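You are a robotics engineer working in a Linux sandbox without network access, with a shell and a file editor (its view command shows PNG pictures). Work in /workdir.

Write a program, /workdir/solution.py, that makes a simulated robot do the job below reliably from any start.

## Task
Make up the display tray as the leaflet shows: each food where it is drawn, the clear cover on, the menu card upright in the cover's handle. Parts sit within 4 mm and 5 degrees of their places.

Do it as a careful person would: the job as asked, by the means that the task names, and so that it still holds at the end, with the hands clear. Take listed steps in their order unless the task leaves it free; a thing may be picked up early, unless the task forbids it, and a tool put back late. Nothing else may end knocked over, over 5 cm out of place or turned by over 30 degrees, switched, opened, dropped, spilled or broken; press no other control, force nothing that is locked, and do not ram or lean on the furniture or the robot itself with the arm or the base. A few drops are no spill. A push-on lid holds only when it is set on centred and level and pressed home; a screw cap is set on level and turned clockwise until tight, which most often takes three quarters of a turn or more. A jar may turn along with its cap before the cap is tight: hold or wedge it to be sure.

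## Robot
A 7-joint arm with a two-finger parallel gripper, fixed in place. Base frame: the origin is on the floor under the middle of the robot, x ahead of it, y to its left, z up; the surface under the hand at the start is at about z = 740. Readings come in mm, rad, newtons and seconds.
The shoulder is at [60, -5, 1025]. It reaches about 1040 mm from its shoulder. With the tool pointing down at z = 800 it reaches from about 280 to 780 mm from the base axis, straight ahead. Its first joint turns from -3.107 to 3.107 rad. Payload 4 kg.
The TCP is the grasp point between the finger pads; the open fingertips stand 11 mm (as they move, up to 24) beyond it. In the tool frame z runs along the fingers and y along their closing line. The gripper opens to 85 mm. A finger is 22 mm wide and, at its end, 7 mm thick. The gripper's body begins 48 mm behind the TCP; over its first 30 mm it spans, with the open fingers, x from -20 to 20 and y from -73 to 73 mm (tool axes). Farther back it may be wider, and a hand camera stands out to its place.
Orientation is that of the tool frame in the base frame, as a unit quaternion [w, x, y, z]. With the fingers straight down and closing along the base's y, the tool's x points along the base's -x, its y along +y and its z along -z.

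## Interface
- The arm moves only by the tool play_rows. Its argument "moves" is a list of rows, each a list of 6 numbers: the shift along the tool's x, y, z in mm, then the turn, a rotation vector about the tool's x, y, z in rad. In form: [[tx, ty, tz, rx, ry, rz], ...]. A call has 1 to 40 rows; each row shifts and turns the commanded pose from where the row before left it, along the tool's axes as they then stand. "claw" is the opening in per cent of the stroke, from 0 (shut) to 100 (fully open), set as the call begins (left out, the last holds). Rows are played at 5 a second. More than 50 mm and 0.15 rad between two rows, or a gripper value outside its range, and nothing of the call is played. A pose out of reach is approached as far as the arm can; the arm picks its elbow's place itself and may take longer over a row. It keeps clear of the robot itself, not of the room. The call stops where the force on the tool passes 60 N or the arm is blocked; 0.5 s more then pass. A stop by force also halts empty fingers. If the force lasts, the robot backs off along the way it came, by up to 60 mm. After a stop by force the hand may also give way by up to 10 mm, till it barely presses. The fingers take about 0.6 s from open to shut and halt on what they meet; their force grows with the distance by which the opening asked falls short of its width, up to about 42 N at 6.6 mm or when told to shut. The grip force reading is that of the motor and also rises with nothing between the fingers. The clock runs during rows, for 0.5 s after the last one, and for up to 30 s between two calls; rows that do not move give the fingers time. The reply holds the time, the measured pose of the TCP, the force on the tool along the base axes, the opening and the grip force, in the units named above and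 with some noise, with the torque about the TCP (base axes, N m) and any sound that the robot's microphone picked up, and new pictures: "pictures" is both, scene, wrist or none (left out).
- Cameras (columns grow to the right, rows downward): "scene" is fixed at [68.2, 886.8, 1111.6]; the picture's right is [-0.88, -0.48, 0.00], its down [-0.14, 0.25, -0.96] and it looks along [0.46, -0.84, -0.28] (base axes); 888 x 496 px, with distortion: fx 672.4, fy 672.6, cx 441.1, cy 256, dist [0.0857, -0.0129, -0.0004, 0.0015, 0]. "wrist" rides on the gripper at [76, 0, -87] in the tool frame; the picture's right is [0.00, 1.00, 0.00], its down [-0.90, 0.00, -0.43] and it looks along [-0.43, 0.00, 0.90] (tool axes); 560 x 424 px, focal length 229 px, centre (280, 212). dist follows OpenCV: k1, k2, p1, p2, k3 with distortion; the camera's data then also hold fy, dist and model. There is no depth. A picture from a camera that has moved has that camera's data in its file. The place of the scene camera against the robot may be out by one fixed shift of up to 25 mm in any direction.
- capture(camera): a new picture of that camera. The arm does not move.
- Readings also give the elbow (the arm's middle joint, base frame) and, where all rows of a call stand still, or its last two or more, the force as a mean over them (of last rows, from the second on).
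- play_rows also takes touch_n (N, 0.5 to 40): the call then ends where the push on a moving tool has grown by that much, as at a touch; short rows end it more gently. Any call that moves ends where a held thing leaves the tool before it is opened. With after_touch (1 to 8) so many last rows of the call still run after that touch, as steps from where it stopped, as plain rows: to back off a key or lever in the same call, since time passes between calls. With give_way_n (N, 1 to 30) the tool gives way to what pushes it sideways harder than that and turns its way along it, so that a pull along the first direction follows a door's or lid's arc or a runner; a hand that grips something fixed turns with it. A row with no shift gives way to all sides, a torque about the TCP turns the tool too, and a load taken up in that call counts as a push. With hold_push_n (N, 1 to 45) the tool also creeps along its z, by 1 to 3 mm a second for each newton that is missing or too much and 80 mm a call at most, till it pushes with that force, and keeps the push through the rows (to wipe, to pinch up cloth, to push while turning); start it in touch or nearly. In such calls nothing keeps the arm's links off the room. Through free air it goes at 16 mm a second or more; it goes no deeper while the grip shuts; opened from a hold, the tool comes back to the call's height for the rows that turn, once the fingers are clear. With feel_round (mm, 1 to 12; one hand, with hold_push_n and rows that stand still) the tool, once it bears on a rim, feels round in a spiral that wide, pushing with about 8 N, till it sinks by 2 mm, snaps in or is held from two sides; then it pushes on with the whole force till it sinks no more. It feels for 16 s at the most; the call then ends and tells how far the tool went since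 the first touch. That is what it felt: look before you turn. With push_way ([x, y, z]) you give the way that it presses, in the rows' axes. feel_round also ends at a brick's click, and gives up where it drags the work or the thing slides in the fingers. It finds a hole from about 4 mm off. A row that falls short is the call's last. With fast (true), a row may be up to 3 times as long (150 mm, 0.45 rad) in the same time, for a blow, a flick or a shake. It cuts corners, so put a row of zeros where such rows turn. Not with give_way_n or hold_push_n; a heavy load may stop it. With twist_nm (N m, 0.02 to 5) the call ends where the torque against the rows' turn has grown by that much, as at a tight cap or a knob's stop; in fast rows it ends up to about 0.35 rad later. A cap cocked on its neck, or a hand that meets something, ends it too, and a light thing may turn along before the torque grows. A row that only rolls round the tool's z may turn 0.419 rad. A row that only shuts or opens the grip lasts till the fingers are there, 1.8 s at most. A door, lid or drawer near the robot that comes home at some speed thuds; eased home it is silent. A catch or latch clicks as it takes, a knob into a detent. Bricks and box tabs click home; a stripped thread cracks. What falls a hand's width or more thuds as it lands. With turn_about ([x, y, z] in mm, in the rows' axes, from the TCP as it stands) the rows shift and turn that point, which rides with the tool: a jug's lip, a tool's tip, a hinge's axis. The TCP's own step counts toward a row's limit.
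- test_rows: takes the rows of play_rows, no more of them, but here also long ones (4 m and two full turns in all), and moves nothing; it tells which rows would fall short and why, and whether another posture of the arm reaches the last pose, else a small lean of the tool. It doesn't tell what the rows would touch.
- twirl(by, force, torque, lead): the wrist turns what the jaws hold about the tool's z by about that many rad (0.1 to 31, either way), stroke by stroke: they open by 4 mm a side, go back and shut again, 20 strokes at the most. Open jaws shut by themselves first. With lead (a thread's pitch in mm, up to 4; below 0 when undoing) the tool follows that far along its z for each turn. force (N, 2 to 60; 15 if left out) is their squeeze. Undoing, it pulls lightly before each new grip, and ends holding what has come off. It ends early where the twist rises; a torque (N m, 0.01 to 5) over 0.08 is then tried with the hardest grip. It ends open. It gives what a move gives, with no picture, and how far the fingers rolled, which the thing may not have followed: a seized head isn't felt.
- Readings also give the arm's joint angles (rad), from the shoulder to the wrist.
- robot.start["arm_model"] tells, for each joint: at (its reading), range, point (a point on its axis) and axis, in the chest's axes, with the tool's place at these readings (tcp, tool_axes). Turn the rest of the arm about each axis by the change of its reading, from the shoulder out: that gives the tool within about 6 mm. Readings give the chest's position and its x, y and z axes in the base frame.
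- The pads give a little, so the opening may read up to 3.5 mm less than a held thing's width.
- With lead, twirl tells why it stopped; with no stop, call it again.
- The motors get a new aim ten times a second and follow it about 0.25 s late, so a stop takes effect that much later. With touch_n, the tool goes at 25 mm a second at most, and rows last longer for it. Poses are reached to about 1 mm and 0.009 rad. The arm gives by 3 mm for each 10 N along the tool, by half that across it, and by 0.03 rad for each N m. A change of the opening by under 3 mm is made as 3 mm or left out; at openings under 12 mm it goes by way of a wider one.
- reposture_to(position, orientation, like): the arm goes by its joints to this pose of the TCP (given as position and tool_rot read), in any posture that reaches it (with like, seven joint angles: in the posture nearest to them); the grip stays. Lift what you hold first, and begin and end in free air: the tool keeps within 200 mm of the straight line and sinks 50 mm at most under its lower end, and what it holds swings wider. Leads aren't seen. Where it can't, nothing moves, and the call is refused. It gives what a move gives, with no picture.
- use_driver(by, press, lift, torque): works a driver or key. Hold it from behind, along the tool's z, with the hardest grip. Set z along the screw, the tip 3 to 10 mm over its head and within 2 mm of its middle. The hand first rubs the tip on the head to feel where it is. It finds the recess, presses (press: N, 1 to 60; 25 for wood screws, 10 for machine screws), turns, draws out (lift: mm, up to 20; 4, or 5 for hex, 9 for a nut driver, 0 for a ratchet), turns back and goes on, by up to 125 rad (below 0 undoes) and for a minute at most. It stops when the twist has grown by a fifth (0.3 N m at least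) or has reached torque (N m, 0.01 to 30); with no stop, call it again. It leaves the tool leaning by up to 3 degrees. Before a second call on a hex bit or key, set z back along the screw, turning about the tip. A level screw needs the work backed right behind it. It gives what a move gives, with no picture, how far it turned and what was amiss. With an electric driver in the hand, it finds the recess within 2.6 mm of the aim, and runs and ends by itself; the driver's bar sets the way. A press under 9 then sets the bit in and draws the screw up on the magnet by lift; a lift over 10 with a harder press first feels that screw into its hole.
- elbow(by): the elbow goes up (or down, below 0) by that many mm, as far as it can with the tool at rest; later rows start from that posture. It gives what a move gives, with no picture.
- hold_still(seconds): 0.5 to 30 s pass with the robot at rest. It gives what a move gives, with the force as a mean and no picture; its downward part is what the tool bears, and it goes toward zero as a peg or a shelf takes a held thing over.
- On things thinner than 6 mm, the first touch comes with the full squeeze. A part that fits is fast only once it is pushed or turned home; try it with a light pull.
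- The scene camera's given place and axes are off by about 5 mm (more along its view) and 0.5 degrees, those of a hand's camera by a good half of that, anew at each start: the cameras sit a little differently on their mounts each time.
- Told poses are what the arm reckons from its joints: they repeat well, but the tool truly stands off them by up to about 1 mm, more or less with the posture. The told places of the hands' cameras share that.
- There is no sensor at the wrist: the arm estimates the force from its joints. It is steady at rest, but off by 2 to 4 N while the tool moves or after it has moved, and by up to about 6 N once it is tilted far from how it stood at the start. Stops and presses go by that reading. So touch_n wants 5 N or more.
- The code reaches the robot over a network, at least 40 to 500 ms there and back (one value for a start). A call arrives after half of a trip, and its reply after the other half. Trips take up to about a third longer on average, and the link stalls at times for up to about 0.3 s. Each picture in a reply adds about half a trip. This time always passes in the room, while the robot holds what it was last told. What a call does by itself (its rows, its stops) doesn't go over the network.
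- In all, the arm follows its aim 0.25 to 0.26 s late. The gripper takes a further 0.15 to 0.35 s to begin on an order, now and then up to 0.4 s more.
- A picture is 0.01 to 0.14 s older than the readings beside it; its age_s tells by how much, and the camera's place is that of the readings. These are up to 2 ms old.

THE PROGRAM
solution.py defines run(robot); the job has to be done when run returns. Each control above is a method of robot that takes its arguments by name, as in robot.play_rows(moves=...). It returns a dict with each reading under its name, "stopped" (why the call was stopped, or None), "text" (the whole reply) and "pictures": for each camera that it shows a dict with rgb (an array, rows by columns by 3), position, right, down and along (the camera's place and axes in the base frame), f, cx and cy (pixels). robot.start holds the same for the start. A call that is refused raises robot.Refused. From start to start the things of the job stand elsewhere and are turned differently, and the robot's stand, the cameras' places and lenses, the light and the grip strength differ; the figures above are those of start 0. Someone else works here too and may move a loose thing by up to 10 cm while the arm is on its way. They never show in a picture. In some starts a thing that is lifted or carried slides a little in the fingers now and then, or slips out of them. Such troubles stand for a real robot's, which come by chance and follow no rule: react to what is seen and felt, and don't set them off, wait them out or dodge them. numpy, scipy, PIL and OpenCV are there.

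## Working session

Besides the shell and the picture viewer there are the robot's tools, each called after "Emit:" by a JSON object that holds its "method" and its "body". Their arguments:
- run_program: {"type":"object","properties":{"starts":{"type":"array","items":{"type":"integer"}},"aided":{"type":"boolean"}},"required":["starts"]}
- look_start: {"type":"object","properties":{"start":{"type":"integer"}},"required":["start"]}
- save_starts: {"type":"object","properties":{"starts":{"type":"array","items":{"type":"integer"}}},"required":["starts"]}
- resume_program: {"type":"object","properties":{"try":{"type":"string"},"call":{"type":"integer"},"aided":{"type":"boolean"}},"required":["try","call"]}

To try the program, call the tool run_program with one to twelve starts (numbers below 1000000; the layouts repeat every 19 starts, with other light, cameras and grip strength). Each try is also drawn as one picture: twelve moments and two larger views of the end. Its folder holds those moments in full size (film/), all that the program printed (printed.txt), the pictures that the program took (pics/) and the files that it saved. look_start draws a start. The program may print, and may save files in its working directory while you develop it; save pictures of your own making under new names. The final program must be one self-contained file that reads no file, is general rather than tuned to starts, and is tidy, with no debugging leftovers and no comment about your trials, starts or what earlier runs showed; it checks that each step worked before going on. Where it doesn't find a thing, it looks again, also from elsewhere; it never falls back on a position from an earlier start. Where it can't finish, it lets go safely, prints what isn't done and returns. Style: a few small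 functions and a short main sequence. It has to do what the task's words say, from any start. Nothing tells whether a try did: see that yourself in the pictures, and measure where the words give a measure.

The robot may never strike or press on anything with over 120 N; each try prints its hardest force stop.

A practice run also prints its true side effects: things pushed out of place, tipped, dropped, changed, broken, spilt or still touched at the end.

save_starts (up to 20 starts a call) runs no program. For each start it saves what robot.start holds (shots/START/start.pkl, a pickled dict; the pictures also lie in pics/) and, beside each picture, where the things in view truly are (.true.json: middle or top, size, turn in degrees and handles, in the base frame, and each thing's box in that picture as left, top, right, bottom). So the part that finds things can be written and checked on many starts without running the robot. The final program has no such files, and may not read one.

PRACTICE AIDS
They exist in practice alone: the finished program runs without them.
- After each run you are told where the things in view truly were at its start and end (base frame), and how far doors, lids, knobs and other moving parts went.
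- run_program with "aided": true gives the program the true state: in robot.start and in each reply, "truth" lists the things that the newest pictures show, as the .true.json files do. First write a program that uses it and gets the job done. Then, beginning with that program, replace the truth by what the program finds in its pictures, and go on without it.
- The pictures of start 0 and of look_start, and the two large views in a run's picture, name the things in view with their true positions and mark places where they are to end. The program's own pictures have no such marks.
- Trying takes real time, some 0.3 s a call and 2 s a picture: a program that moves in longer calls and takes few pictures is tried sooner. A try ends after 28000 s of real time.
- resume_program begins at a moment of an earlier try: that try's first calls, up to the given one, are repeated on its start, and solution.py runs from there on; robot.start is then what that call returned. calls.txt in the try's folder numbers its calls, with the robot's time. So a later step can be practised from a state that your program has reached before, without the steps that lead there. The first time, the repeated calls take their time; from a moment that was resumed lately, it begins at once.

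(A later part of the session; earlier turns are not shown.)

```bash
cd /workdir; cat > dev.py <<'EOF'
import numpy as np, pickle
from scipy.spatial.transform import Rotation as Rot
def pose(r):
    w,x,y,z=r['tool_rot']
    return np.array(r['position'],float), Rot.from_quat([x,y,z,w]).as_matrix()
DOWN=np.diag([-1.,1,-1])
def Rz(a): return Rot.from_euler('z',a,degrees=True).as_matrix()
def Ry(a): return Rot.from_euler('y',a,degrees=True).as_matrix()
def Rx(a): return Rot.from_euler('x',a,degrees=True).as_matrix()
class Arm:
    def __init__(s,robot):
        s.robot=robot; s.r=robot.start; s.p,s.R=pose(s.r); s.log=[]
    def rows(s,p,R,step=40,turn=0.12):
        d=np.asarray(p,float)-s.p; rv=Rot.from_matrix(s.R.T@R).as_rotvec()
        n=max(1,int(np.ceil(max(np.linalg.norm(d)/step,np.linalg.norm(rv)/turn))))
        out=[]
        for i in range(n):
            Ri=s.R@Rot.from_rotvec(rv*i/n).as_matrix()
            out.append([*map(float,Ri.T@d/n),*map(float,rv/n)])
        return out
    def go(s,p,R=None,step=40,turn=0.12,still=0,**kw):
        R=s.R if R is None else R
        rows=s.rows(p,R,step,turn)+[[0.]*6]*still
        while len(rows)>40:
            s.robot.play_rows(moves=rows[:40]); rows=rows[40:]
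        s.r=r=s.robot.play_rows(moves=rows,**kw)
        q,Q=pose(r)
        print('go',np.round(p,1),'err',np.round(q-p,1),np.round(np.degrees(Rot.from_matrix(Q@R.T).as_rotvec()),2),'F',r['wrist_force'],'gap',r['finger_gap'],r['grip_force'],r['stopped'])
        s.p,s.R=q,Q
        s.log.append(r)
        return r
    def save(s,name='log.pkl'):
        pickle.dump([s.robot.start]+s.log,open(name,'wb'))
EOF
cat > solution.py <<'EOF'
import sys; sys.path.insert(0,'/workdir')
from dev import *
def run(robot):
    a=Arm(robot)
    print(a.go([480,-10,1000],DOWN,pictures='both')['text'])
    a.go([620,-48,960],Ry(-30)@DOWN,pictures='wrist')
    for y,x,z in [(-48,720,930),(-185,720,900),(-185,750,860),(-48,750,860),(90,750,860),(90,790,950),(-48,790,950),(-185,790,950),(-185,830,1020),(-48,830,1020),(90,830,1020)]:
        a.go([x,y,z],Ry(-25)@DOWN,pictures='wrist')
    a.go([620,0,1000],DOWN)
    a.go([442,-10,950],DOWN,pictures='wrist')
    a.go([600,380,900],DOWN,pictures='both')
    print(a.r['text'])
    a.save()
EOF
```

```text
(no output)
```

```bash
cd /workdir; python3 -c "
import pickle,numpy as np,cv2
d=pickle.load(open('shots/0/start.pkl','rb'))['pictures']['scene']
def ray(u,v):
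    K=np.array([[d['f'],0,d['cx']],[0,d['fy'],d['cy']],[0,0,1]])
    x,y=cv2.undistortPoints(np.array([[[u,v]]],float),K,d['dist'])[0,0]
    return d['right']*x+d['down']*y+d['along']
for u,v in [(264,299),(403,238),(172,283)]:
    r=ray(u,v); print(d['position']+r*(740-d['position'][2])/r[2])
for u,v in [(173,121),(343,106)]:
    r=ray(u,v); print(d['position']+r*(1005-d['position'][2])/r[2])
"
```

```text
[804.12961415 133.40977855 740.        ]
[ 809.7139389  -294.49083679  740.        ]
[995.58417146 147.15267934 740.        ]
[1012.11308068   92.88893733 1005.        ]
[ 997.60165416 -353.34896623 1005.        ]
```

Emit:
{"method": "run_program", "body": {"starts": [0], "aided": true}}

```text
start 0: the program ran to its end; ended at 35 s after 16 calls; force stops 0; side effects: none; picture: runs/003_start0/film.png
truly, at the start (base frame, mm): display tray middle [442.0, -10.0, 763.0], turned -46.0 degrees; rice block middle [604.0, 473.0, 763.0], turned 8.0 degrees; vegetable fritter middle [618.0, 392.0, 755.0], turned -62.0 degrees; fried chicken piece middle [624.0, 311.0, 759.0], turned 15.0 degrees; tempeh finger middle [498.0, 479.0, 753.0], turned 6.0 degrees; tempeh finger middle [507.0, 426.0, 753.0], turned 11.0 degrees; corn round middle [513.0, 362.0, 761.0], turned -82.0 degrees; watermelon block middle [525.0, 291.0, 757.0], turned -86.0 degrees; clear tray cover middle [556.0, -341.0, 776.0], turned -94.0 degrees; menu card middle [761.0, 279.0, 778.0], turned -84.0 degrees; leaflet middle [866.0, -48.0, 873.0], turned -89.0 degrees
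truly, at the end (base frame, mm): display tray middle [442.0, -10.0, 763.0], turned -46.0 degrees; rice block middle [604.0, 473.0, 763.0], turned 8.0 degrees; vegetable fritter middle [618.0, 392.0, 755.0], turned -62.0 degrees; fried chicken piece middle [624.0, 311.0, 759.0], turned 15.0 degrees; tempeh finger middle [498.0, 479.0, 753.0], turned 6.0 degrees; tempeh finger middle [507.0, 426.0, 753.0], turned 11.0 degrees; corn round middle [513.0, 362.0, 761.0], turned -82.0 degrees; watermelon block middle [525.0, 291.0, 757.0], turned -86.0 degrees; clear tray cover middle [556.0, -341.0, 776.0], turned -94.0 degrees; menu card middle [761.0, 279.0, 778.0], turned -84.0 degrees; portion pan middle [562.0, 389.0, 746.0], turned -82.0 degrees; card stand middle [762.0, 280.0, 751.0], turned 6.0 degrees
-0.4] [-0.11 -0.11  0.  ] F [-0.6, 0.6, -0.6] gap 85.2 0.0 None
clock: 1.9
position: [479.6, -9.5, 999.6]
tool_rot: [0.001, 0.0, 1.0, -0.001]
wrist_force: [-0.6, 0.6, -0.6]
torque: [-0.08, -0.07, -0.11]
finger_gap: 85.2
grip_force: 0.0
joint angles: [0.442, 0.339, 0.635, 1.66, -0.211, 1.211, -2.901]
elbow: [192.1, 54.8, 1419.9]
joints allow a turn about the tool's z of: [0.175, -6.283]
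chest position: [0.0, -0.0, 1024.9]
chest axes: [[1.0, 0.0001, 0.0], [-0.0001, 1.0, 0.0], [0.0, 0.0, 1.0]]
go [620 -48 960] err [-0.3 -0.9  0.2] [0.11 0.34 0.03] F [0.6, 2.8, 0.5] gap 85.2 0.0 None
go [720 -48 930] err [ 0.4 -0.3  0.3] [ 0.14 -0.07 -0.09] F [0.8, 1.6, -1.3] gap 85.2 0.0 None
go [ 720 -185  900] err [0.1 0.2 0.4] [ 0.22 -0.18  0.05] F [1.5, 0.3, -1.4] gap 85.2 0.0 None
go [ 750 -185  860] err [ 0.1  0.  -0.4] [-0.36 -0.07  0.04] F [0.0, 1.5, 0.8] gap 85.2 0.1 None
go [750 -48 860] err [ 0.6 -1.2  0.4] [-0.06  0.04 -0.25] F [-0.6, 0.9, -1.8] gap 85.2 0.2 None
go [750  90 860] err [-0.7 -0.3  0.4] [-0.05  0.18  0.22] F [1.6, 0.5, -1.5] gap 85.2 0.1 None
go [790  90 950] err [-0.4  0.3 -0.5] [ 0.05 -0.07 -0.22] F [0.4, 3.2, -2.1] gap 85.2 0.0 None
go [790 -48 950] err [ 0.3  0.9 -1. ] [ 0.04 -0.07  0.36] F [0.6, 3.1, 1.3] gap 85.2 0.1 None
go [ 790 -185  950] err [ 0.  -0.4  1. ] [ 0.14  0.04 -0.09] F [0.3, 1.4, -1.3] gap 85.2 0.1 None
go [ 830 -185 1020] err [0.5 0.4 0.4] [ 0.05  0.04 -0.22] F [1.1, 0.6, -0.9] gap 85.2 0.0 None
go [ 830  -48 1020] err [-0.2 -1.4  0.1] [-0.16 -0.07  0.2 ] F [-0.6, 3.5, -1.7] gap 85.2 0.1 None
go [ 830   90 1020] err [-0.3  1.  -0.6] [-0.29 -0.07 -0.3 ] F [1.0, -0.2, -1.1] gap 85.2 0.1 None
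go [ 620    0 1000] err [ 0.  -1.5  0. ] [ 0.34 -0.11  0.23] F [1.4, 1.9, -1.3] gap 85.2 0.1 None
go [442 -10 950] err [-0.6  0.1  0. ] [0.23 0.   0.23] F [-0.1, 1.0, -0.3] gap 85.2 0.0 None
go [600 380 900] err [-21.8 -58.7   5.7] [-0.34  0.34 -0.34] F [-0.3, 1.7, -0.9] gap 85.2 0.1 None
clock: 34.4
position: [578.2, 321.3, 905.7]
tool_rot: [-0.003, 0.003, 1.0, -0.003]
wrist_force: [-0.3, 1.7, -0.9]
torque: [-0.31, -0.1, -0.02]
finger_gap: 85.2
grip_force: 0.1
joint angles: [1.026, 1.363, 1.89, 1.066, -1.531, 1.951, -3.067]
elbow: [286.0, 346.0, 1105.1]
out of reach, approached as far as the arm can: row 10 (row 10: joint 7 at its end (1 is at the shoulder); short by 24.0 mm and 0.0 rad)
joints allow a turn about the tool's z of: [0.0, -6.109]
chest position: [0.0, -0.0, 1024.9]
chest axes: [[1.0, 0.0, 0.0], [0.0, 1.0, 0.0], [0.0, 0.0, 1.0]]
```

View /workdir/runs/003_start0/film.png

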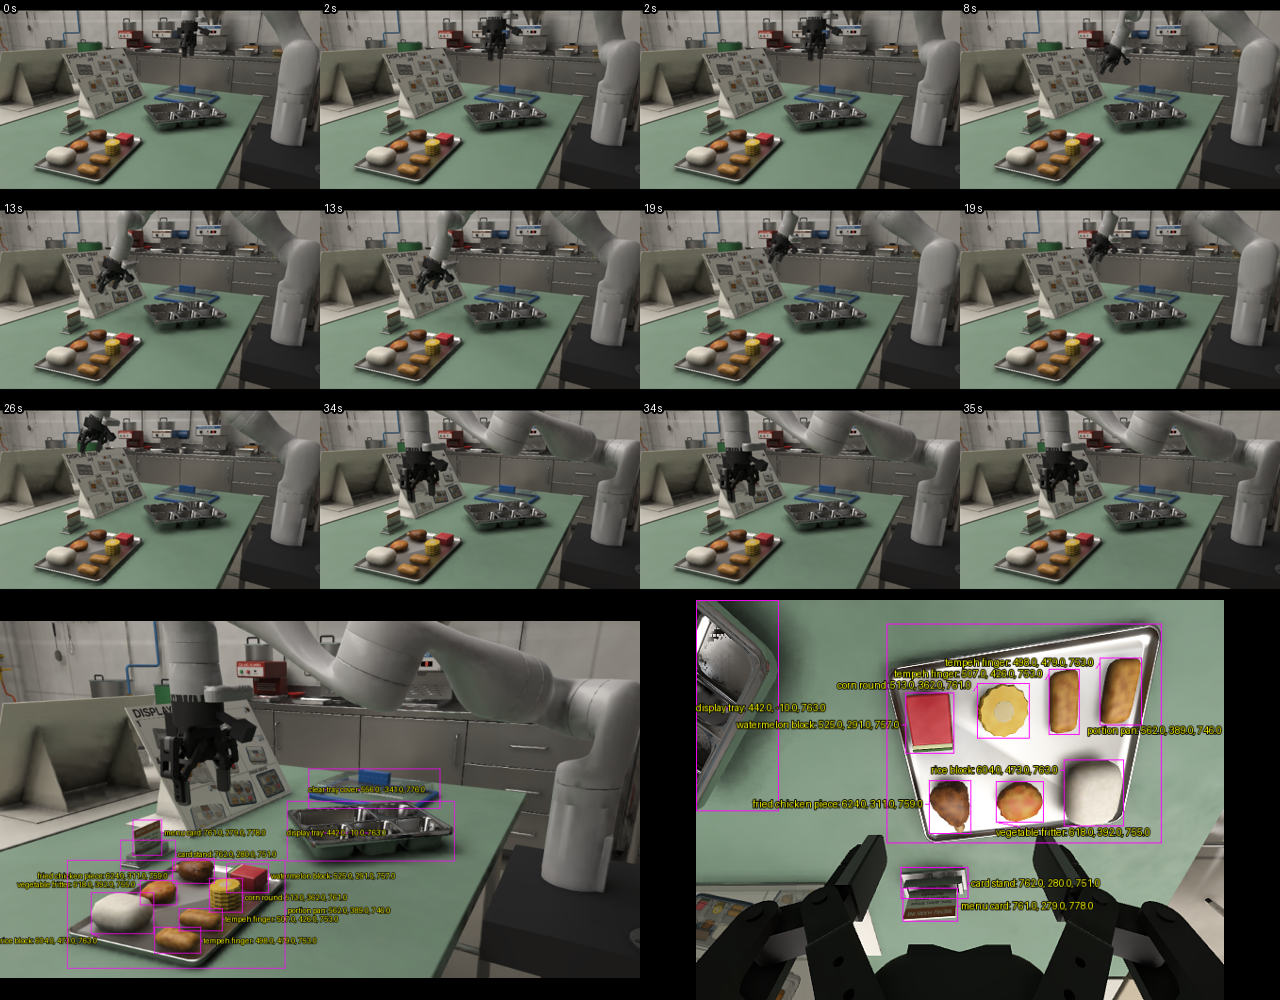

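```bash
cd /workdir; ls -R runs/003_start0; cat runs/003_start0/calls.txt | cut -c1-200
```

```text
runs/003_start0:
calls.txt
film
film.png
log.pkl
pics
printed.txt
solution.py

runs/003_start0/film:
00_0s.png
01_2s.png
02_2s.png
03_8s.png
04_13s.png
05_13s.png
06_19s.png
07_19s.png
08_26s.png
09_34s.png
10_34s.png
11_35s.png

runs/003_start0/pics:
000_scene.json
000_scene.png
000_wrist.json
000_wrist.png
001_scene.json
001_scene.png
001_wrist.json
001_wrist.png
002_wrist.json
002_wrist.png
003_wrist.json
003_wrist.png
004_wrist.json
004_wrist.png
006_wrist.json
006_wrist.png
007_wrist.json
007_wrist.png
008_wrist.json
008_wrist.png
010_wrist.json
010_wrist.png
011_wrist.json
011_wrist.png
012_wrist.json
012_wrist.png
014_wrist.json
014_wrist.png
015_wrist.json
015_wrist.png
016_wrist.json
016_wrist.png
019_wrist.json
019_wrist.png
020_scene.json
020_scene.png
020_wrist.json
020_wrist.png
1 1.9 s play_rows
2 4.2 s play_rows
3 5.9 s play_rows
4 7.8 s play_rows
5 9.3 s play_rows
6 11.2 s play_rows
7 13.2 s play_rows
8 14.9 s play_rows
9 17.5 s play_rows
10 19.5 s play_rows
11 21.4 s play_rows
12 24.1 s play_rows
13 26.1 s play_rows
14 28.6 s play_rows
15 30.5 s play_rows
16 34.4 s play_rows
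```

```bash
cd /workdir; python3 -c "
import cv2, numpy as np
ims=[cv2.rotate(cv2.imread(f'runs/003_start0/pics/{i:03d}_wrist.png'),cv2.ROTATE_180) for i in [3,4,6,7,8,10,11,12,14]]
cv2.imwrite('v/a.png',np.vstack([np.hstack(ims[k:k+3]) for k in range(0,9,3)]))
"
```

```text
(no output)
```

View /workdir/v/a.png

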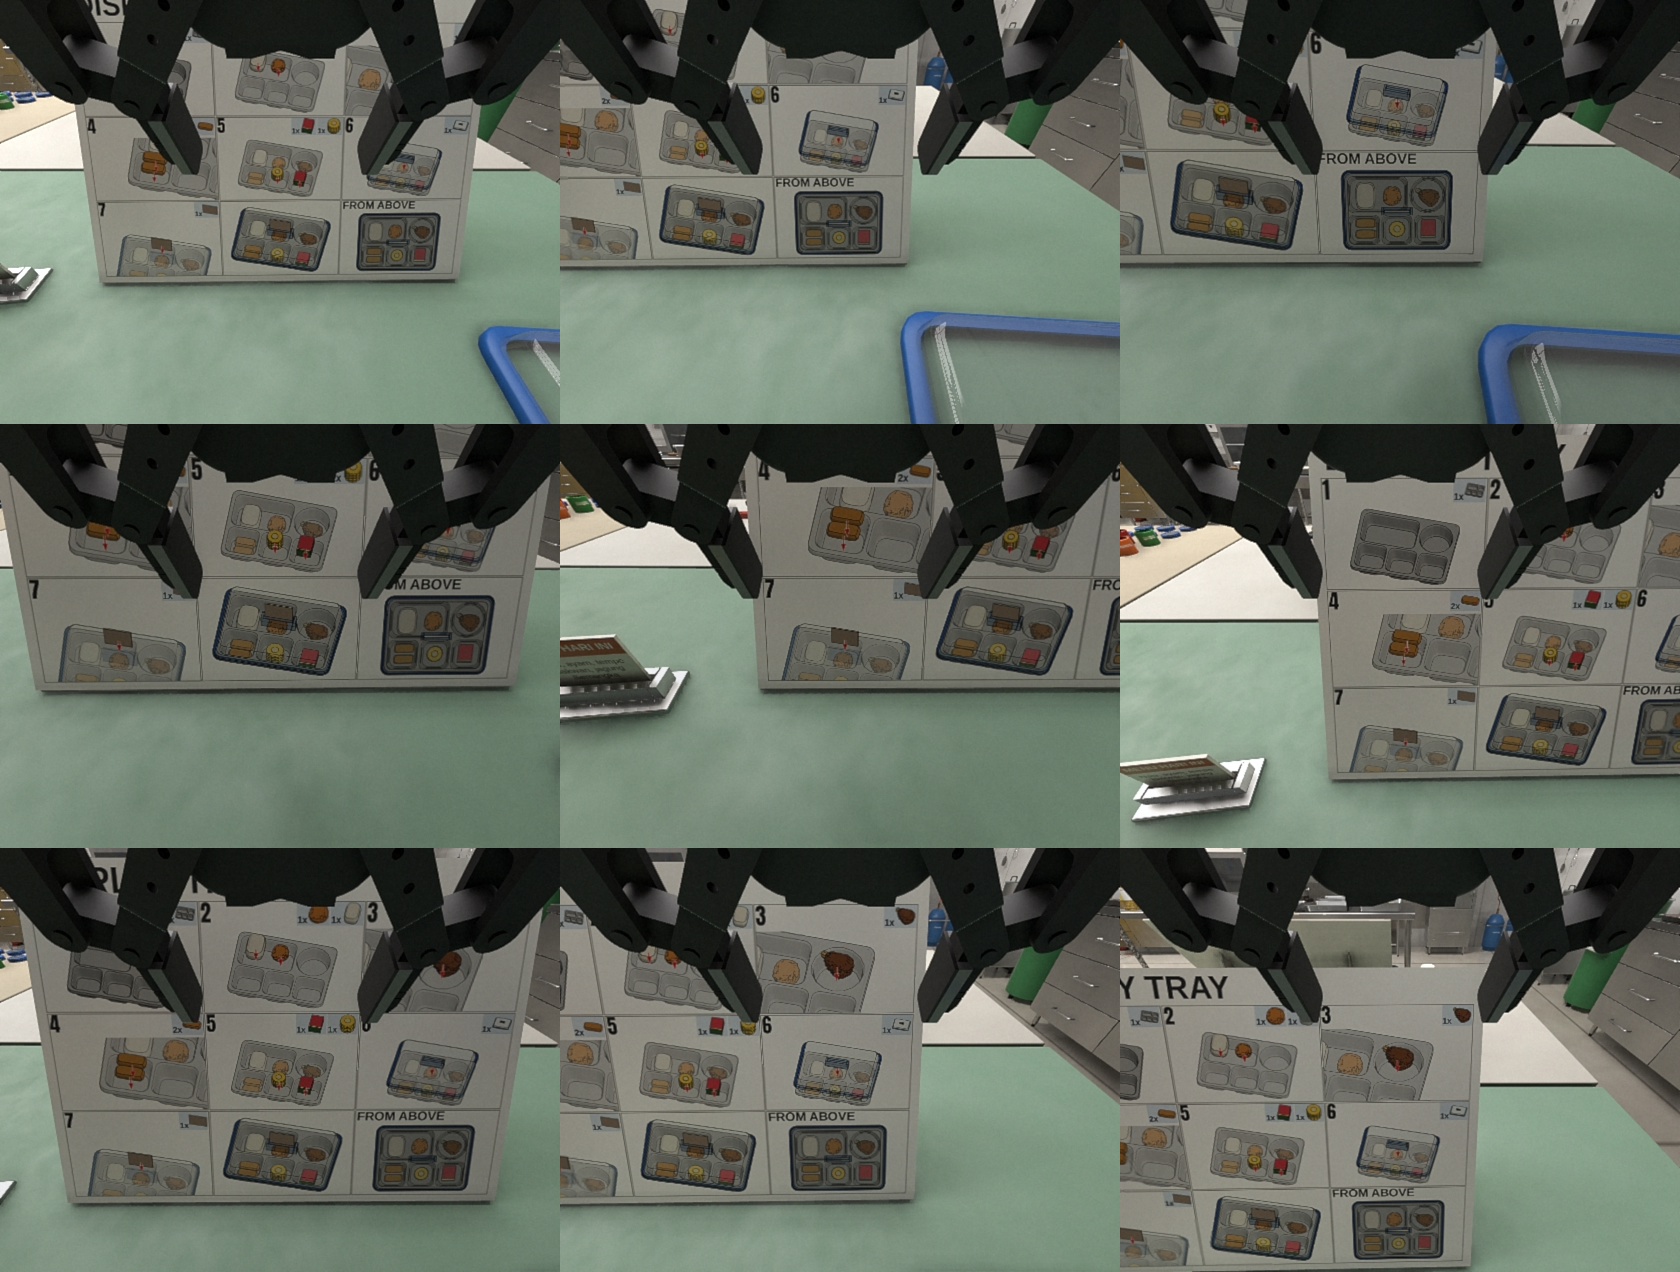

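```bash
cd /workdir; cat > tri.py <<'EOF'
import pickle,numpy as np,cv2,sys
L=pickle.load(open('runs/003_start0/log.pkl','rb'))
P=[r['pictures']['wrist'] for r in L if r.get('pictures') and 'wrist' in r['pictures']]
def M(d):
    R=np.array([d['right'],d['down'],d['along']]);K=np.array([[d['f'],0,d['cx']],[0,d['f'],d['cy']],[0,0,1]])
    return K@np.c_[R,-R@d['position']]
s=cv2.SIFT_create(contrastThreshold=0.02); F=[]
for d in P:
    g=cv2.resize(cv2.cvtColor(d['rgb'],cv2.COLOR_RGB2GRAY),None,fx=2,fy=2,interpolation=cv2.INTER_CUBIC)
    k,e=s.detectAndCompute(g,None); F.append(((np.array([x.pt for x in k])+.5)/2-.5,e))
X=[]
for i in range(3,14):
  for j in range(i+1,14):
    m=[a for a,b in cv2.BFMatcher().knnMatch(F[i][1],F[j][1],k=2) if a.distance<.6*b.distance]
    if len(m)<5 or np.linalg.norm(P[i]['position']-P[j]['position'])<80: continue
    a=F[i][0][[x.queryIdx for x in m]];b=F[j][0][[x.trainIdx for x in m]]
    h=cv2.triangulatePoints(M(P[i]),M(P[j]),a.T,b.T);h/=h[3]
    u=M(P[i])@h;e=np.linalg.norm((u[:2]/u[2]).T-a,axis=1)
    x=h[:3].T
    X+=list(x[(e<2)&(abs(x[:,0]-770-(x[:,2]-740)*.728)<25)&(x[:,2]>745)&(x[:,2]<1000)])
X=np.array(X);print(len(X))
for _ in range(5):
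    c=X.mean(0);n=np.linalg.svd(X-c,full_matrices=False)[2][2];e=(X-c)@n;print(c,n,e.std());X=X[abs(e)<2.5*e.std()]
EOF
python3 tri.py; python3 -c "
import cv2, numpy as np
ims=[cv2.resize(cv2.imread(f'runs/003_start0/pics/{i:03d}_wrist.png'),None,fx=1.6,fy=1.6,interpolation=cv2.INTER_CUBIC) for i in [1,2,19,20]]
cv2.imwrite('v/a.png',np.vstack([np.hstack(ims[k:k+2]) for k in range(0,4,2)]))
"; python3 -c "
import pickle
L=pickle.load(open('/workdir/runs/003_start0/log.pkl','rb'))
print(L[-1].keys()); print({k:v for k,v in L[-1].items() if k not in('pictures','text')})"
```

```text
8275
[811.24901591 -72.0830327  813.52035586] [ 0.86340637  0.01055752 -0.50439863] 0.9289876322256263
[811.36284851 -72.45396437 813.73028522] [ 0.86343191  0.01057857 -0.50435447] 0.6639844277862801
[811.35097019 -73.27704553 813.69018295] [ 0.8634868   0.01048565 -0.50426243] 0.614857241712798
[811.39306887 -73.7083672  813.75255617] [ 0.86348834  0.01041008 -0.50426136] 0.5958217791233896
[811.41469403 -73.68044185 813.79277746] [ 0.86346799  0.01038791 -0.50429666] 0.5865105806934856
dict_keys(['stopped', 'text', 'clock', 'position', 'tool_rot', 'wrist_force', 'torque', 'finger_gap', 'grip_force', 'joint angles', 'elbow', 'out of reach, approached as far as the arm can', "joints allow a turn about the tool's z of", 'chest position', 'chest axes', 'truth', 'pictures'])
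{'stopped': None, 'clock': 34.4, 'position': [578.2, 321.3, 905.7], 'tool_rot': [-0.003, 0.003, 1.0, -0.003], 'wrist_force': [-0.3, 1.7, -0.9], 'torque': [-0.31, -0.1, -0.02], 'finger_gap': 85.2, 'grip_force': 0.1, 'joint angles': [1.026, 1.363, 1.89, 1.066, -1.531, 1.951, -3.067], 'elbow': [286.0, 346.0, 1105.1], 'out of reach, approached as far as the arm can': 'row 10 (row 10: joint 7 at its end (1 is at the shoulder); short by 24.0 mm and 0.0 rad)', "joints allow a turn about the tool's z of": [0.0, -6.109], 'chest position': [0.0, -0.0, 1024.9], 'chest axes': [[1.0, 0.0, 0.0], [0.0, 1.0, 0.0], [0.0, 0.0, 1.0]], 'truth': [{'name': 'display tray', 'centre': [442.0, -10.0, 763.0], 'size': [216.0, 296.0, 46.0], 'yaw': -46.0, 'tilt': 0, 'foot_top_z': [740.0, 786.0]}, {'name': 'rice block', 'centre': [604.0, 473.0, 763.0], 'size': [76.0, 54.0, 38.0], 'yaw': 8.0, 'tilt': 0, 'foot_top_z': [744.0, 782.0]}, {'name': 'vegetable fritter', 'centre': [618.0, 392.0, 755.0], 'size': [55.0, 50.0, 22.0], 'yaw': -62.0, 'tilt': 0, 'foot_top_z': [744.0, 766.0]}, {'name': 'fried chicken piece', 'centre': [624.0, 311.0, 759.0], 'size': [71.0, 48.0, 30.0], 'yaw': 15.0, 'tilt': 0, 'foot_top_z': [744.0, 774.0]}, {'name': 'tempeh finger', 'centre': [498.0, 479.0, 753.0], 'size': [58.0, 26.0, 19.0], 'yaw': 6.0, 'tilt': 0, 'foot_top_z': [744.0, 763.0]}, {'name': 'tempeh finger', 'centre': [507.0, 426.0, 753.0], 'size': [58.0, 26.0, 19.0], 'yaw': 11.0, 'tilt': 0, 'foot_top_z': [744.0, 763.0]}, {'name': 'corn round', 'centre': [513.0, 362.0, 761.0], 'size': [46.0, 44.0, 34.0], 'yaw': -82.0, 'tilt': 0, 'foot_top_z': [744.0, 778.0]}, {'name': 'watermelon block', 'centre': [525.0, 291.0, 757.0], 'size': [41.0, 53.0, 26.0], 'yaw': -86.0, 'tilt': 0, 'foot_top_z': [744.0, 770.0]}, {'name': 'clear tray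 cover', 'centre': [556.0, -341.0, 776.0], 'size': [228.0, 308.0, 72.0], 'yaw': -94.0, 'tilt': 0, 'foot_top_z': [740.0, 812.0], 'handles': [[556.0, -341.0, 796.0]]}, {'name': 'menu card', 'centre': [761.0, 279.0, 778.0], 'size': [70.0, 3.0, 60.0], 'yaw': -84.0, 'tilt': 2, 'foot_top_z': [748.0, 808.0]}, {'name': 'portion pan', 'centre': [562.0, 389.0, 746.0], 'size': [260.0, 210.0, 12.0], 'yaw': -82.0, 'tilt': 0, 'foot_top_z': [740.0, 752.0]}, {'name': 'card stand', 'centre': [762.0, 280.0, 751.0], 'size': [44.0, 100.0, 22.0], 'yaw': 6.0, 'tilt': 0, 'foot_top_z': [740.0, 762.0]}]}
```

View /workdir/v/a.png

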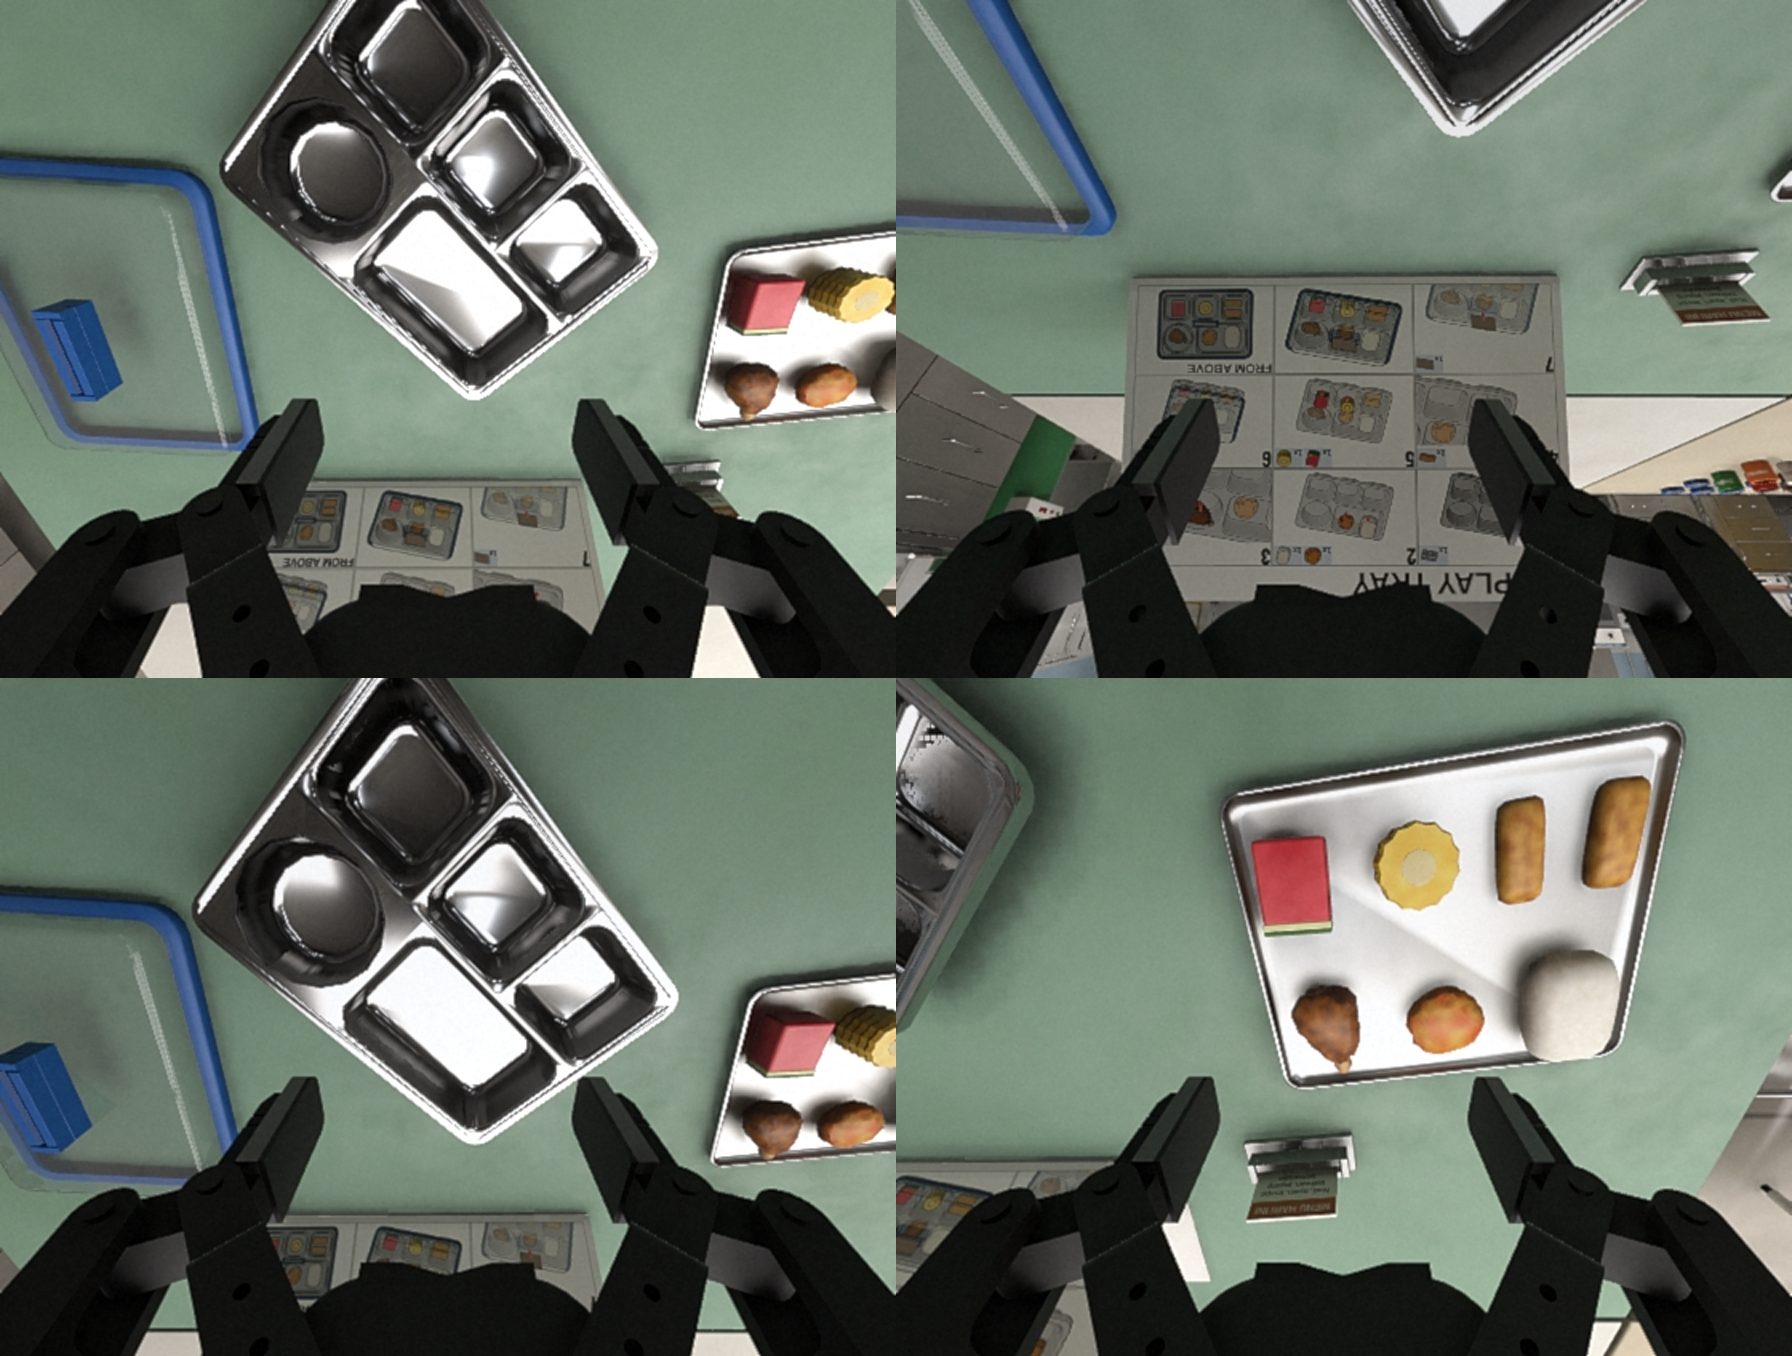

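```bash
cd /workdir; cat > solution.py <<'EOF'
import sys; sys.path.insert(0,'/workdir')
from dev import *
def run(robot):
    a=Arm(robot)
    n=np.array([0.8635,0.0104,-0.5043]); h=np.cross(n,[0,0,1]); h/=np.linalg.norm(h); up=np.cross(h,n)
    if up[2]<0: up=-up
    left=np.cross(n,-up)
    c=np.array([811.4,-73.7,813.8]); o=c+up*(740-c[2])/up[2]
    if left[1]<0: left=-left
    o=o+left*(-48-o[1])
    R=np.c_[-up,left,n]; print(np.linalg.det(R),o,up,left)
    a.go([620,-48,980],Ry(-40)@DOWN)
    a.go(o+up*200-n*100,R)
    rng=np.random.default_rng(0)
    for s,t,k in [(105,-135,12),(105,0,5),(105,135,2),(195,135,3),(195,0,4),(195,-135,2),(285,-135,4),(285,0,4),(285,135,2)]:
        for i in range(k):
            a.go(o+up*(s+rng.uniform(0,12))+left*(t+rng.uniform(-12,12))-n*20,R,still=1,pictures='wrist')
    a.save()
EOF
```

```text
(no output)
```

Emit:
{"method": "run_program", "body": {"starts": [0]}}

```text
start 0: the program ran to its end; ended at 73 s after 40 calls; force stops 0; side effects: none; picture: runs/004_start0/film.png
truly, at the start (base frame, mm): display tray middle [442.0, -10.0, 763.0], turned -46.0 degrees; rice block middle [604.0, 473.0, 763.0], turned 8.0 degrees; vegetable fritter middle [618.0, 392.0, 755.0], turned -62.0 degrees; fried chicken piece middle [624.0, 311.0, 759.0], turned 15.0 degrees; tempeh finger middle [498.0, 479.0, 753.0], turned 6.0 degrees; tempeh finger middle [507.0, 426.0, 753.0], turned 11.0 degrees; corn round middle [513.0, 362.0, 761.0], turned -82.0 degrees; watermelon block middle [525.0, 291.0, 757.0], turned -86.0 degrees; clear tray cover middle [556.0, -341.0, 776.0], turned -94.0 degrees; menu card middle [761.0, 279.0, 778.0], turned -84.0 degrees; leaflet middle [866.0, -48.0, 873.0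], turned -89.0 degrees
truly, at the end (base frame, mm): display tray middle [442.0, -10.0, 763.0], turned -46.0 degrees; rice block middle [604.0, 473.0, 763.0], turned 8.0 degrees; vegetable fritter middle [618.0, 392.0, 755.0], turned -62.0 degrees; fried chicken piece middle [624.0, 311.0, 759.0], turned 15.0 degrees; tempeh finger middle [498.0, 479.0, 753.0], turned 6.0 degrees; tempeh finger middle [507.0, 426.0, 753.0], turned 11.0 degrees; corn round middle [513.0, 362.0, 761.0], turned -82.0 degrees; watermelon block middle [525.0, 291.0, 757.0], turned -86.0 degrees; clear tray cover middle [556.0, -341.0, 776.0], turned -94.0 degrees; menu card middle [761.0, 279.0, 778.0], turned -84.0 degrees; leaflet middle [866.0, -48.0, 873.0], turned -89.0 degrees; card stand middle [762.0, 280.0, 751.0], turned 6.0 degrees; leaflet middle [1231.0, 40.0, 873.0], turned 90.0 degrees
.2  0. ] [-0.24  0.22 -0.04] F [1.5, 0.3, -1.8] gap 85.2 0.0 None
go [807.8 -43.9 847.9] err [ 0.2  0.  -0.3] [ 0.01 -0.29 -0.02] F [1.2, 2.1, -0.2] gap 85.2 0.1 None
go [807.9 -50.2 847.9] err [-0.1  0.1 -0.3] [ 0.48 -0.03 -0.15] F [0.5, 1.5, -0.8] gap 85.2 0.1 None
go [804.4 -42.2 842.2] err [0.1 0.1 0.3] [-0.24  0.22 -0.04] F [1.7, -0.4, -1.5] gap 85.2 0.0 None
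go [805.3  82.9 846.2] err [-0.3  0.2 -0.2] [-0.24  0.13 -0.04] F [2.6, 0.3, -1.5] gap 85.2 0.0 None
go [804.9  96.8 845.8] err [ 0.8 -0.7  0.4] [ 0.07 -0.28 -0.12] F [1.6, 2.0, -2.8] gap 85.2 0.0 None
go [853.1  84.6 928.2] err [-0.1  0.1  0.3] [ 0.2  -0.03  0.35] F [-0.9, 0.4, -2.0] gap 85.2 0.1 None
go [850.9  83.7 924.4] err [-0.2 -0.  -1.1] [ 0.23  0.13 -0.16] F [1.5, 1.7, -1.3] gap 85.2 0.1 None
go [851.1  84.1 924.6] err [-0.3  0.1  0.2] [-0.28 -0.19 -0.19] F [0.3, 2.0, -1.5] gap 85.2 0.2 None
go [851.3 -37.6 922.5] err [ 0.7  0.5 -0. ] [ 0.06 -0.03  0.13] F [0.7, 2.1, -3.0] gap 85.2 0.2 None
go [850.4 -44.1 920.8] err [-0.2  0.3  0.5] [ 0.15 -0.03  0.19] F [0.1, 3.0, -1.3] gap 85.2 0.1 None
go [849.5 -39.  919.4] err [ 0.  -1.   0.2] [-0.13  0.38 -0.24] F [0.6, 3.0, -1.0] gap 85.2 0.0 None
go [853.9 -53.2 926.6] err [ 0.4  0.9 -0.1] [-0.   -0.03  0.23] F [0.9, 1.1, -1.6] gap 85.2 0.1 None
go [ 856.1 -192.6  927.6] err [-0.6 -0.8 -0.4] [-0.04 -0.13  0.08] F [2.0, -0.1, -0.8] gap 85.2 0.0 None
go [ 852.8 -190.4  922. ] err [0.1 0.2 0.3] [-0.04 -0.13  0.08] F [0.1, 1.4, -2.0] gap 85.2 0.1 None
go [ 898.7 -174.3 1000.9] err [-0.  -0.7 -0.5] [-0.03  0.38 -0.18] F [0.9, 0.7, 0.2] gap 85.2 0.0 None
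go [ 897.6 -192.2  998.6] err [ 0.7  0.2 -0.2] [ 0.23 -0.18 -0.16] F [1.1, 2.0, -1.7] gap 85.2 0.0 None
go [ 898.6 -188.7 1000.4] err [-0.1  0.6  0.5] [0.04 0.23 0.39] F [-0.5, 0.2, 0.1] gap 85.2 0.0 None
go [ 896.6 -179.5  997.1] err [-0.6 -0.4 -0. ] [-0.23 -0.39 -0.29] F [1.2, 1.9, 0.7] gap 85.2 0.1 None
go [896.2 -42.3 999.3] err [ 0.2 -0.2 -0.1] [ 0.07  0.23 -0.12] F [1.8, 0.0, -0.8] gap 85.2 0.0 None
go [895.5 -35.9 998.3] err [0.1 0.2 0.2] [0.11 0.23 0.04] F [0.8, 1.9, -1.4] gap 85.2 0.1 None
go [ 896.8  -55.9 1000. ] err [ 0.1 -0.5 -0.1] [-0.14 -0.54  0.02] F [2.0, 1.8, -0.4] gap 85.2 0.0 None
go [ 898.1  -36.2 1002.7] err [0.2 0.2 0.4] [0.11 0.23 0.04] F [1.4, 0.7, -1.2] gap 85.2 0.1 None
go [ 895.3   99.5 1000.8] err [-0.   0.7 -0.5] [ 0.07  0.23 -0.12] F [0.8, 0.4, -2.3] gap 85.2 0.0 None
go [ 895.9   86.8 1001.4] err [-0.2 -1.1 -0.2] [-0.34 -0.03 -0.09] F [1.7, 1.7, -2.5] gap 85.2 0.0 None
```

```bash
cd /workdir; cat > sr.py <<'EOF'
import pickle,numpy as np,cv2,sys
L=pickle.load(open('runs/004_start0/log.pkl','rb'))[1:]
P=[r['pictures']['wrist'] for r in L if r.get('pictures') and 'wrist' in r['pictures']]
n=np.array([0.8635,0.0104,-0.5043]); h=np.cross(n,[0,0,1]); h/=np.linalg.norm(h); up=np.cross(h,n)
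if up[2]<0: up=-up
left=np.cross(n,-up)
c=np.array([811.4,-73.7,813.8]); o=c+up*(740-c[2])/up[2]
if left[1]<0: left=-left
o=o+left*(-48-o[1])
def M(d):
    R=np.array([d['right'],d['down'],d['along']]);K=np.array([[d['f'],0,d['cx']-.5],[0,d['f'],d['cy']-.5],[0,0,1]])
    return K@np.c_[R,-R@d['position']]
S=10
i=0;out=[]
for s,t,k in [(105,-135,12),(105,0,5),(105,135,2),(195,135,3),(195,0,4),(195,-135,2),(285,-135,4),(285,0,4),(285,135,2)]:
    org=o+up*(s-105+102)+left*(t+72)
    A=np.c_[np.r_[-left/S,0],np.r_[-up/S,0],np.r_[org,1]]
    ims=[];ref=None
    for d in P[i:i+k]:
        H=M(d)@A
        w=lambda H:cv2.warpPerspective(d['rgb'].astype(np.float32),H,(144*S,102*S),flags=cv2.INTER_LANCZOS4|cv2.WARP_INVERSE_MAP)
        im=w(H); g=cv2.cvtColor(im,cv2.COLOR_RGB2GRAY)
        if ref is None: ref=g
        else:
            m=np.zeros(g.shape,np.uint8); m[200:950,200:1250]=255
            _,W=cv2.findTransformECC(ref,g,np.eye(3,dtype=np.float32),cv2.MOTION_HOMOGRAPHY,(3,60,1e-6),m,9)
            im=w(H@W)
        ims.append(im*ref[300:900,300:1100].mean()/g[300:900,300:1100].mean())
    i+=k
    im=np.mean(ims,0); im=im+1.2*(im-cv2.GaussianBlur(im,(0,0),4))
    im=im*235/np.percentile(im.reshape(-1,3),85,axis=0)
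    im=np.clip(im,0,255).astype(np.uint8)[...,::-1]
    cv2.imwrite(f'v/panel_{len(out)}.png',im);out.append(im)
O=[8,7,6,3,4,5,2,1,0]
big=np.vstack([np.hstack([out[j] for j in O[k:k+3]]) for k in (0,3,6)])
cv2.imwrite('v/leaf.png',cv2.resize(big,None,fx=.45,fy=.45,interpolation=cv2.INTER_AREA))
EOF
python3 sr.py
```

```text
(no output)
```

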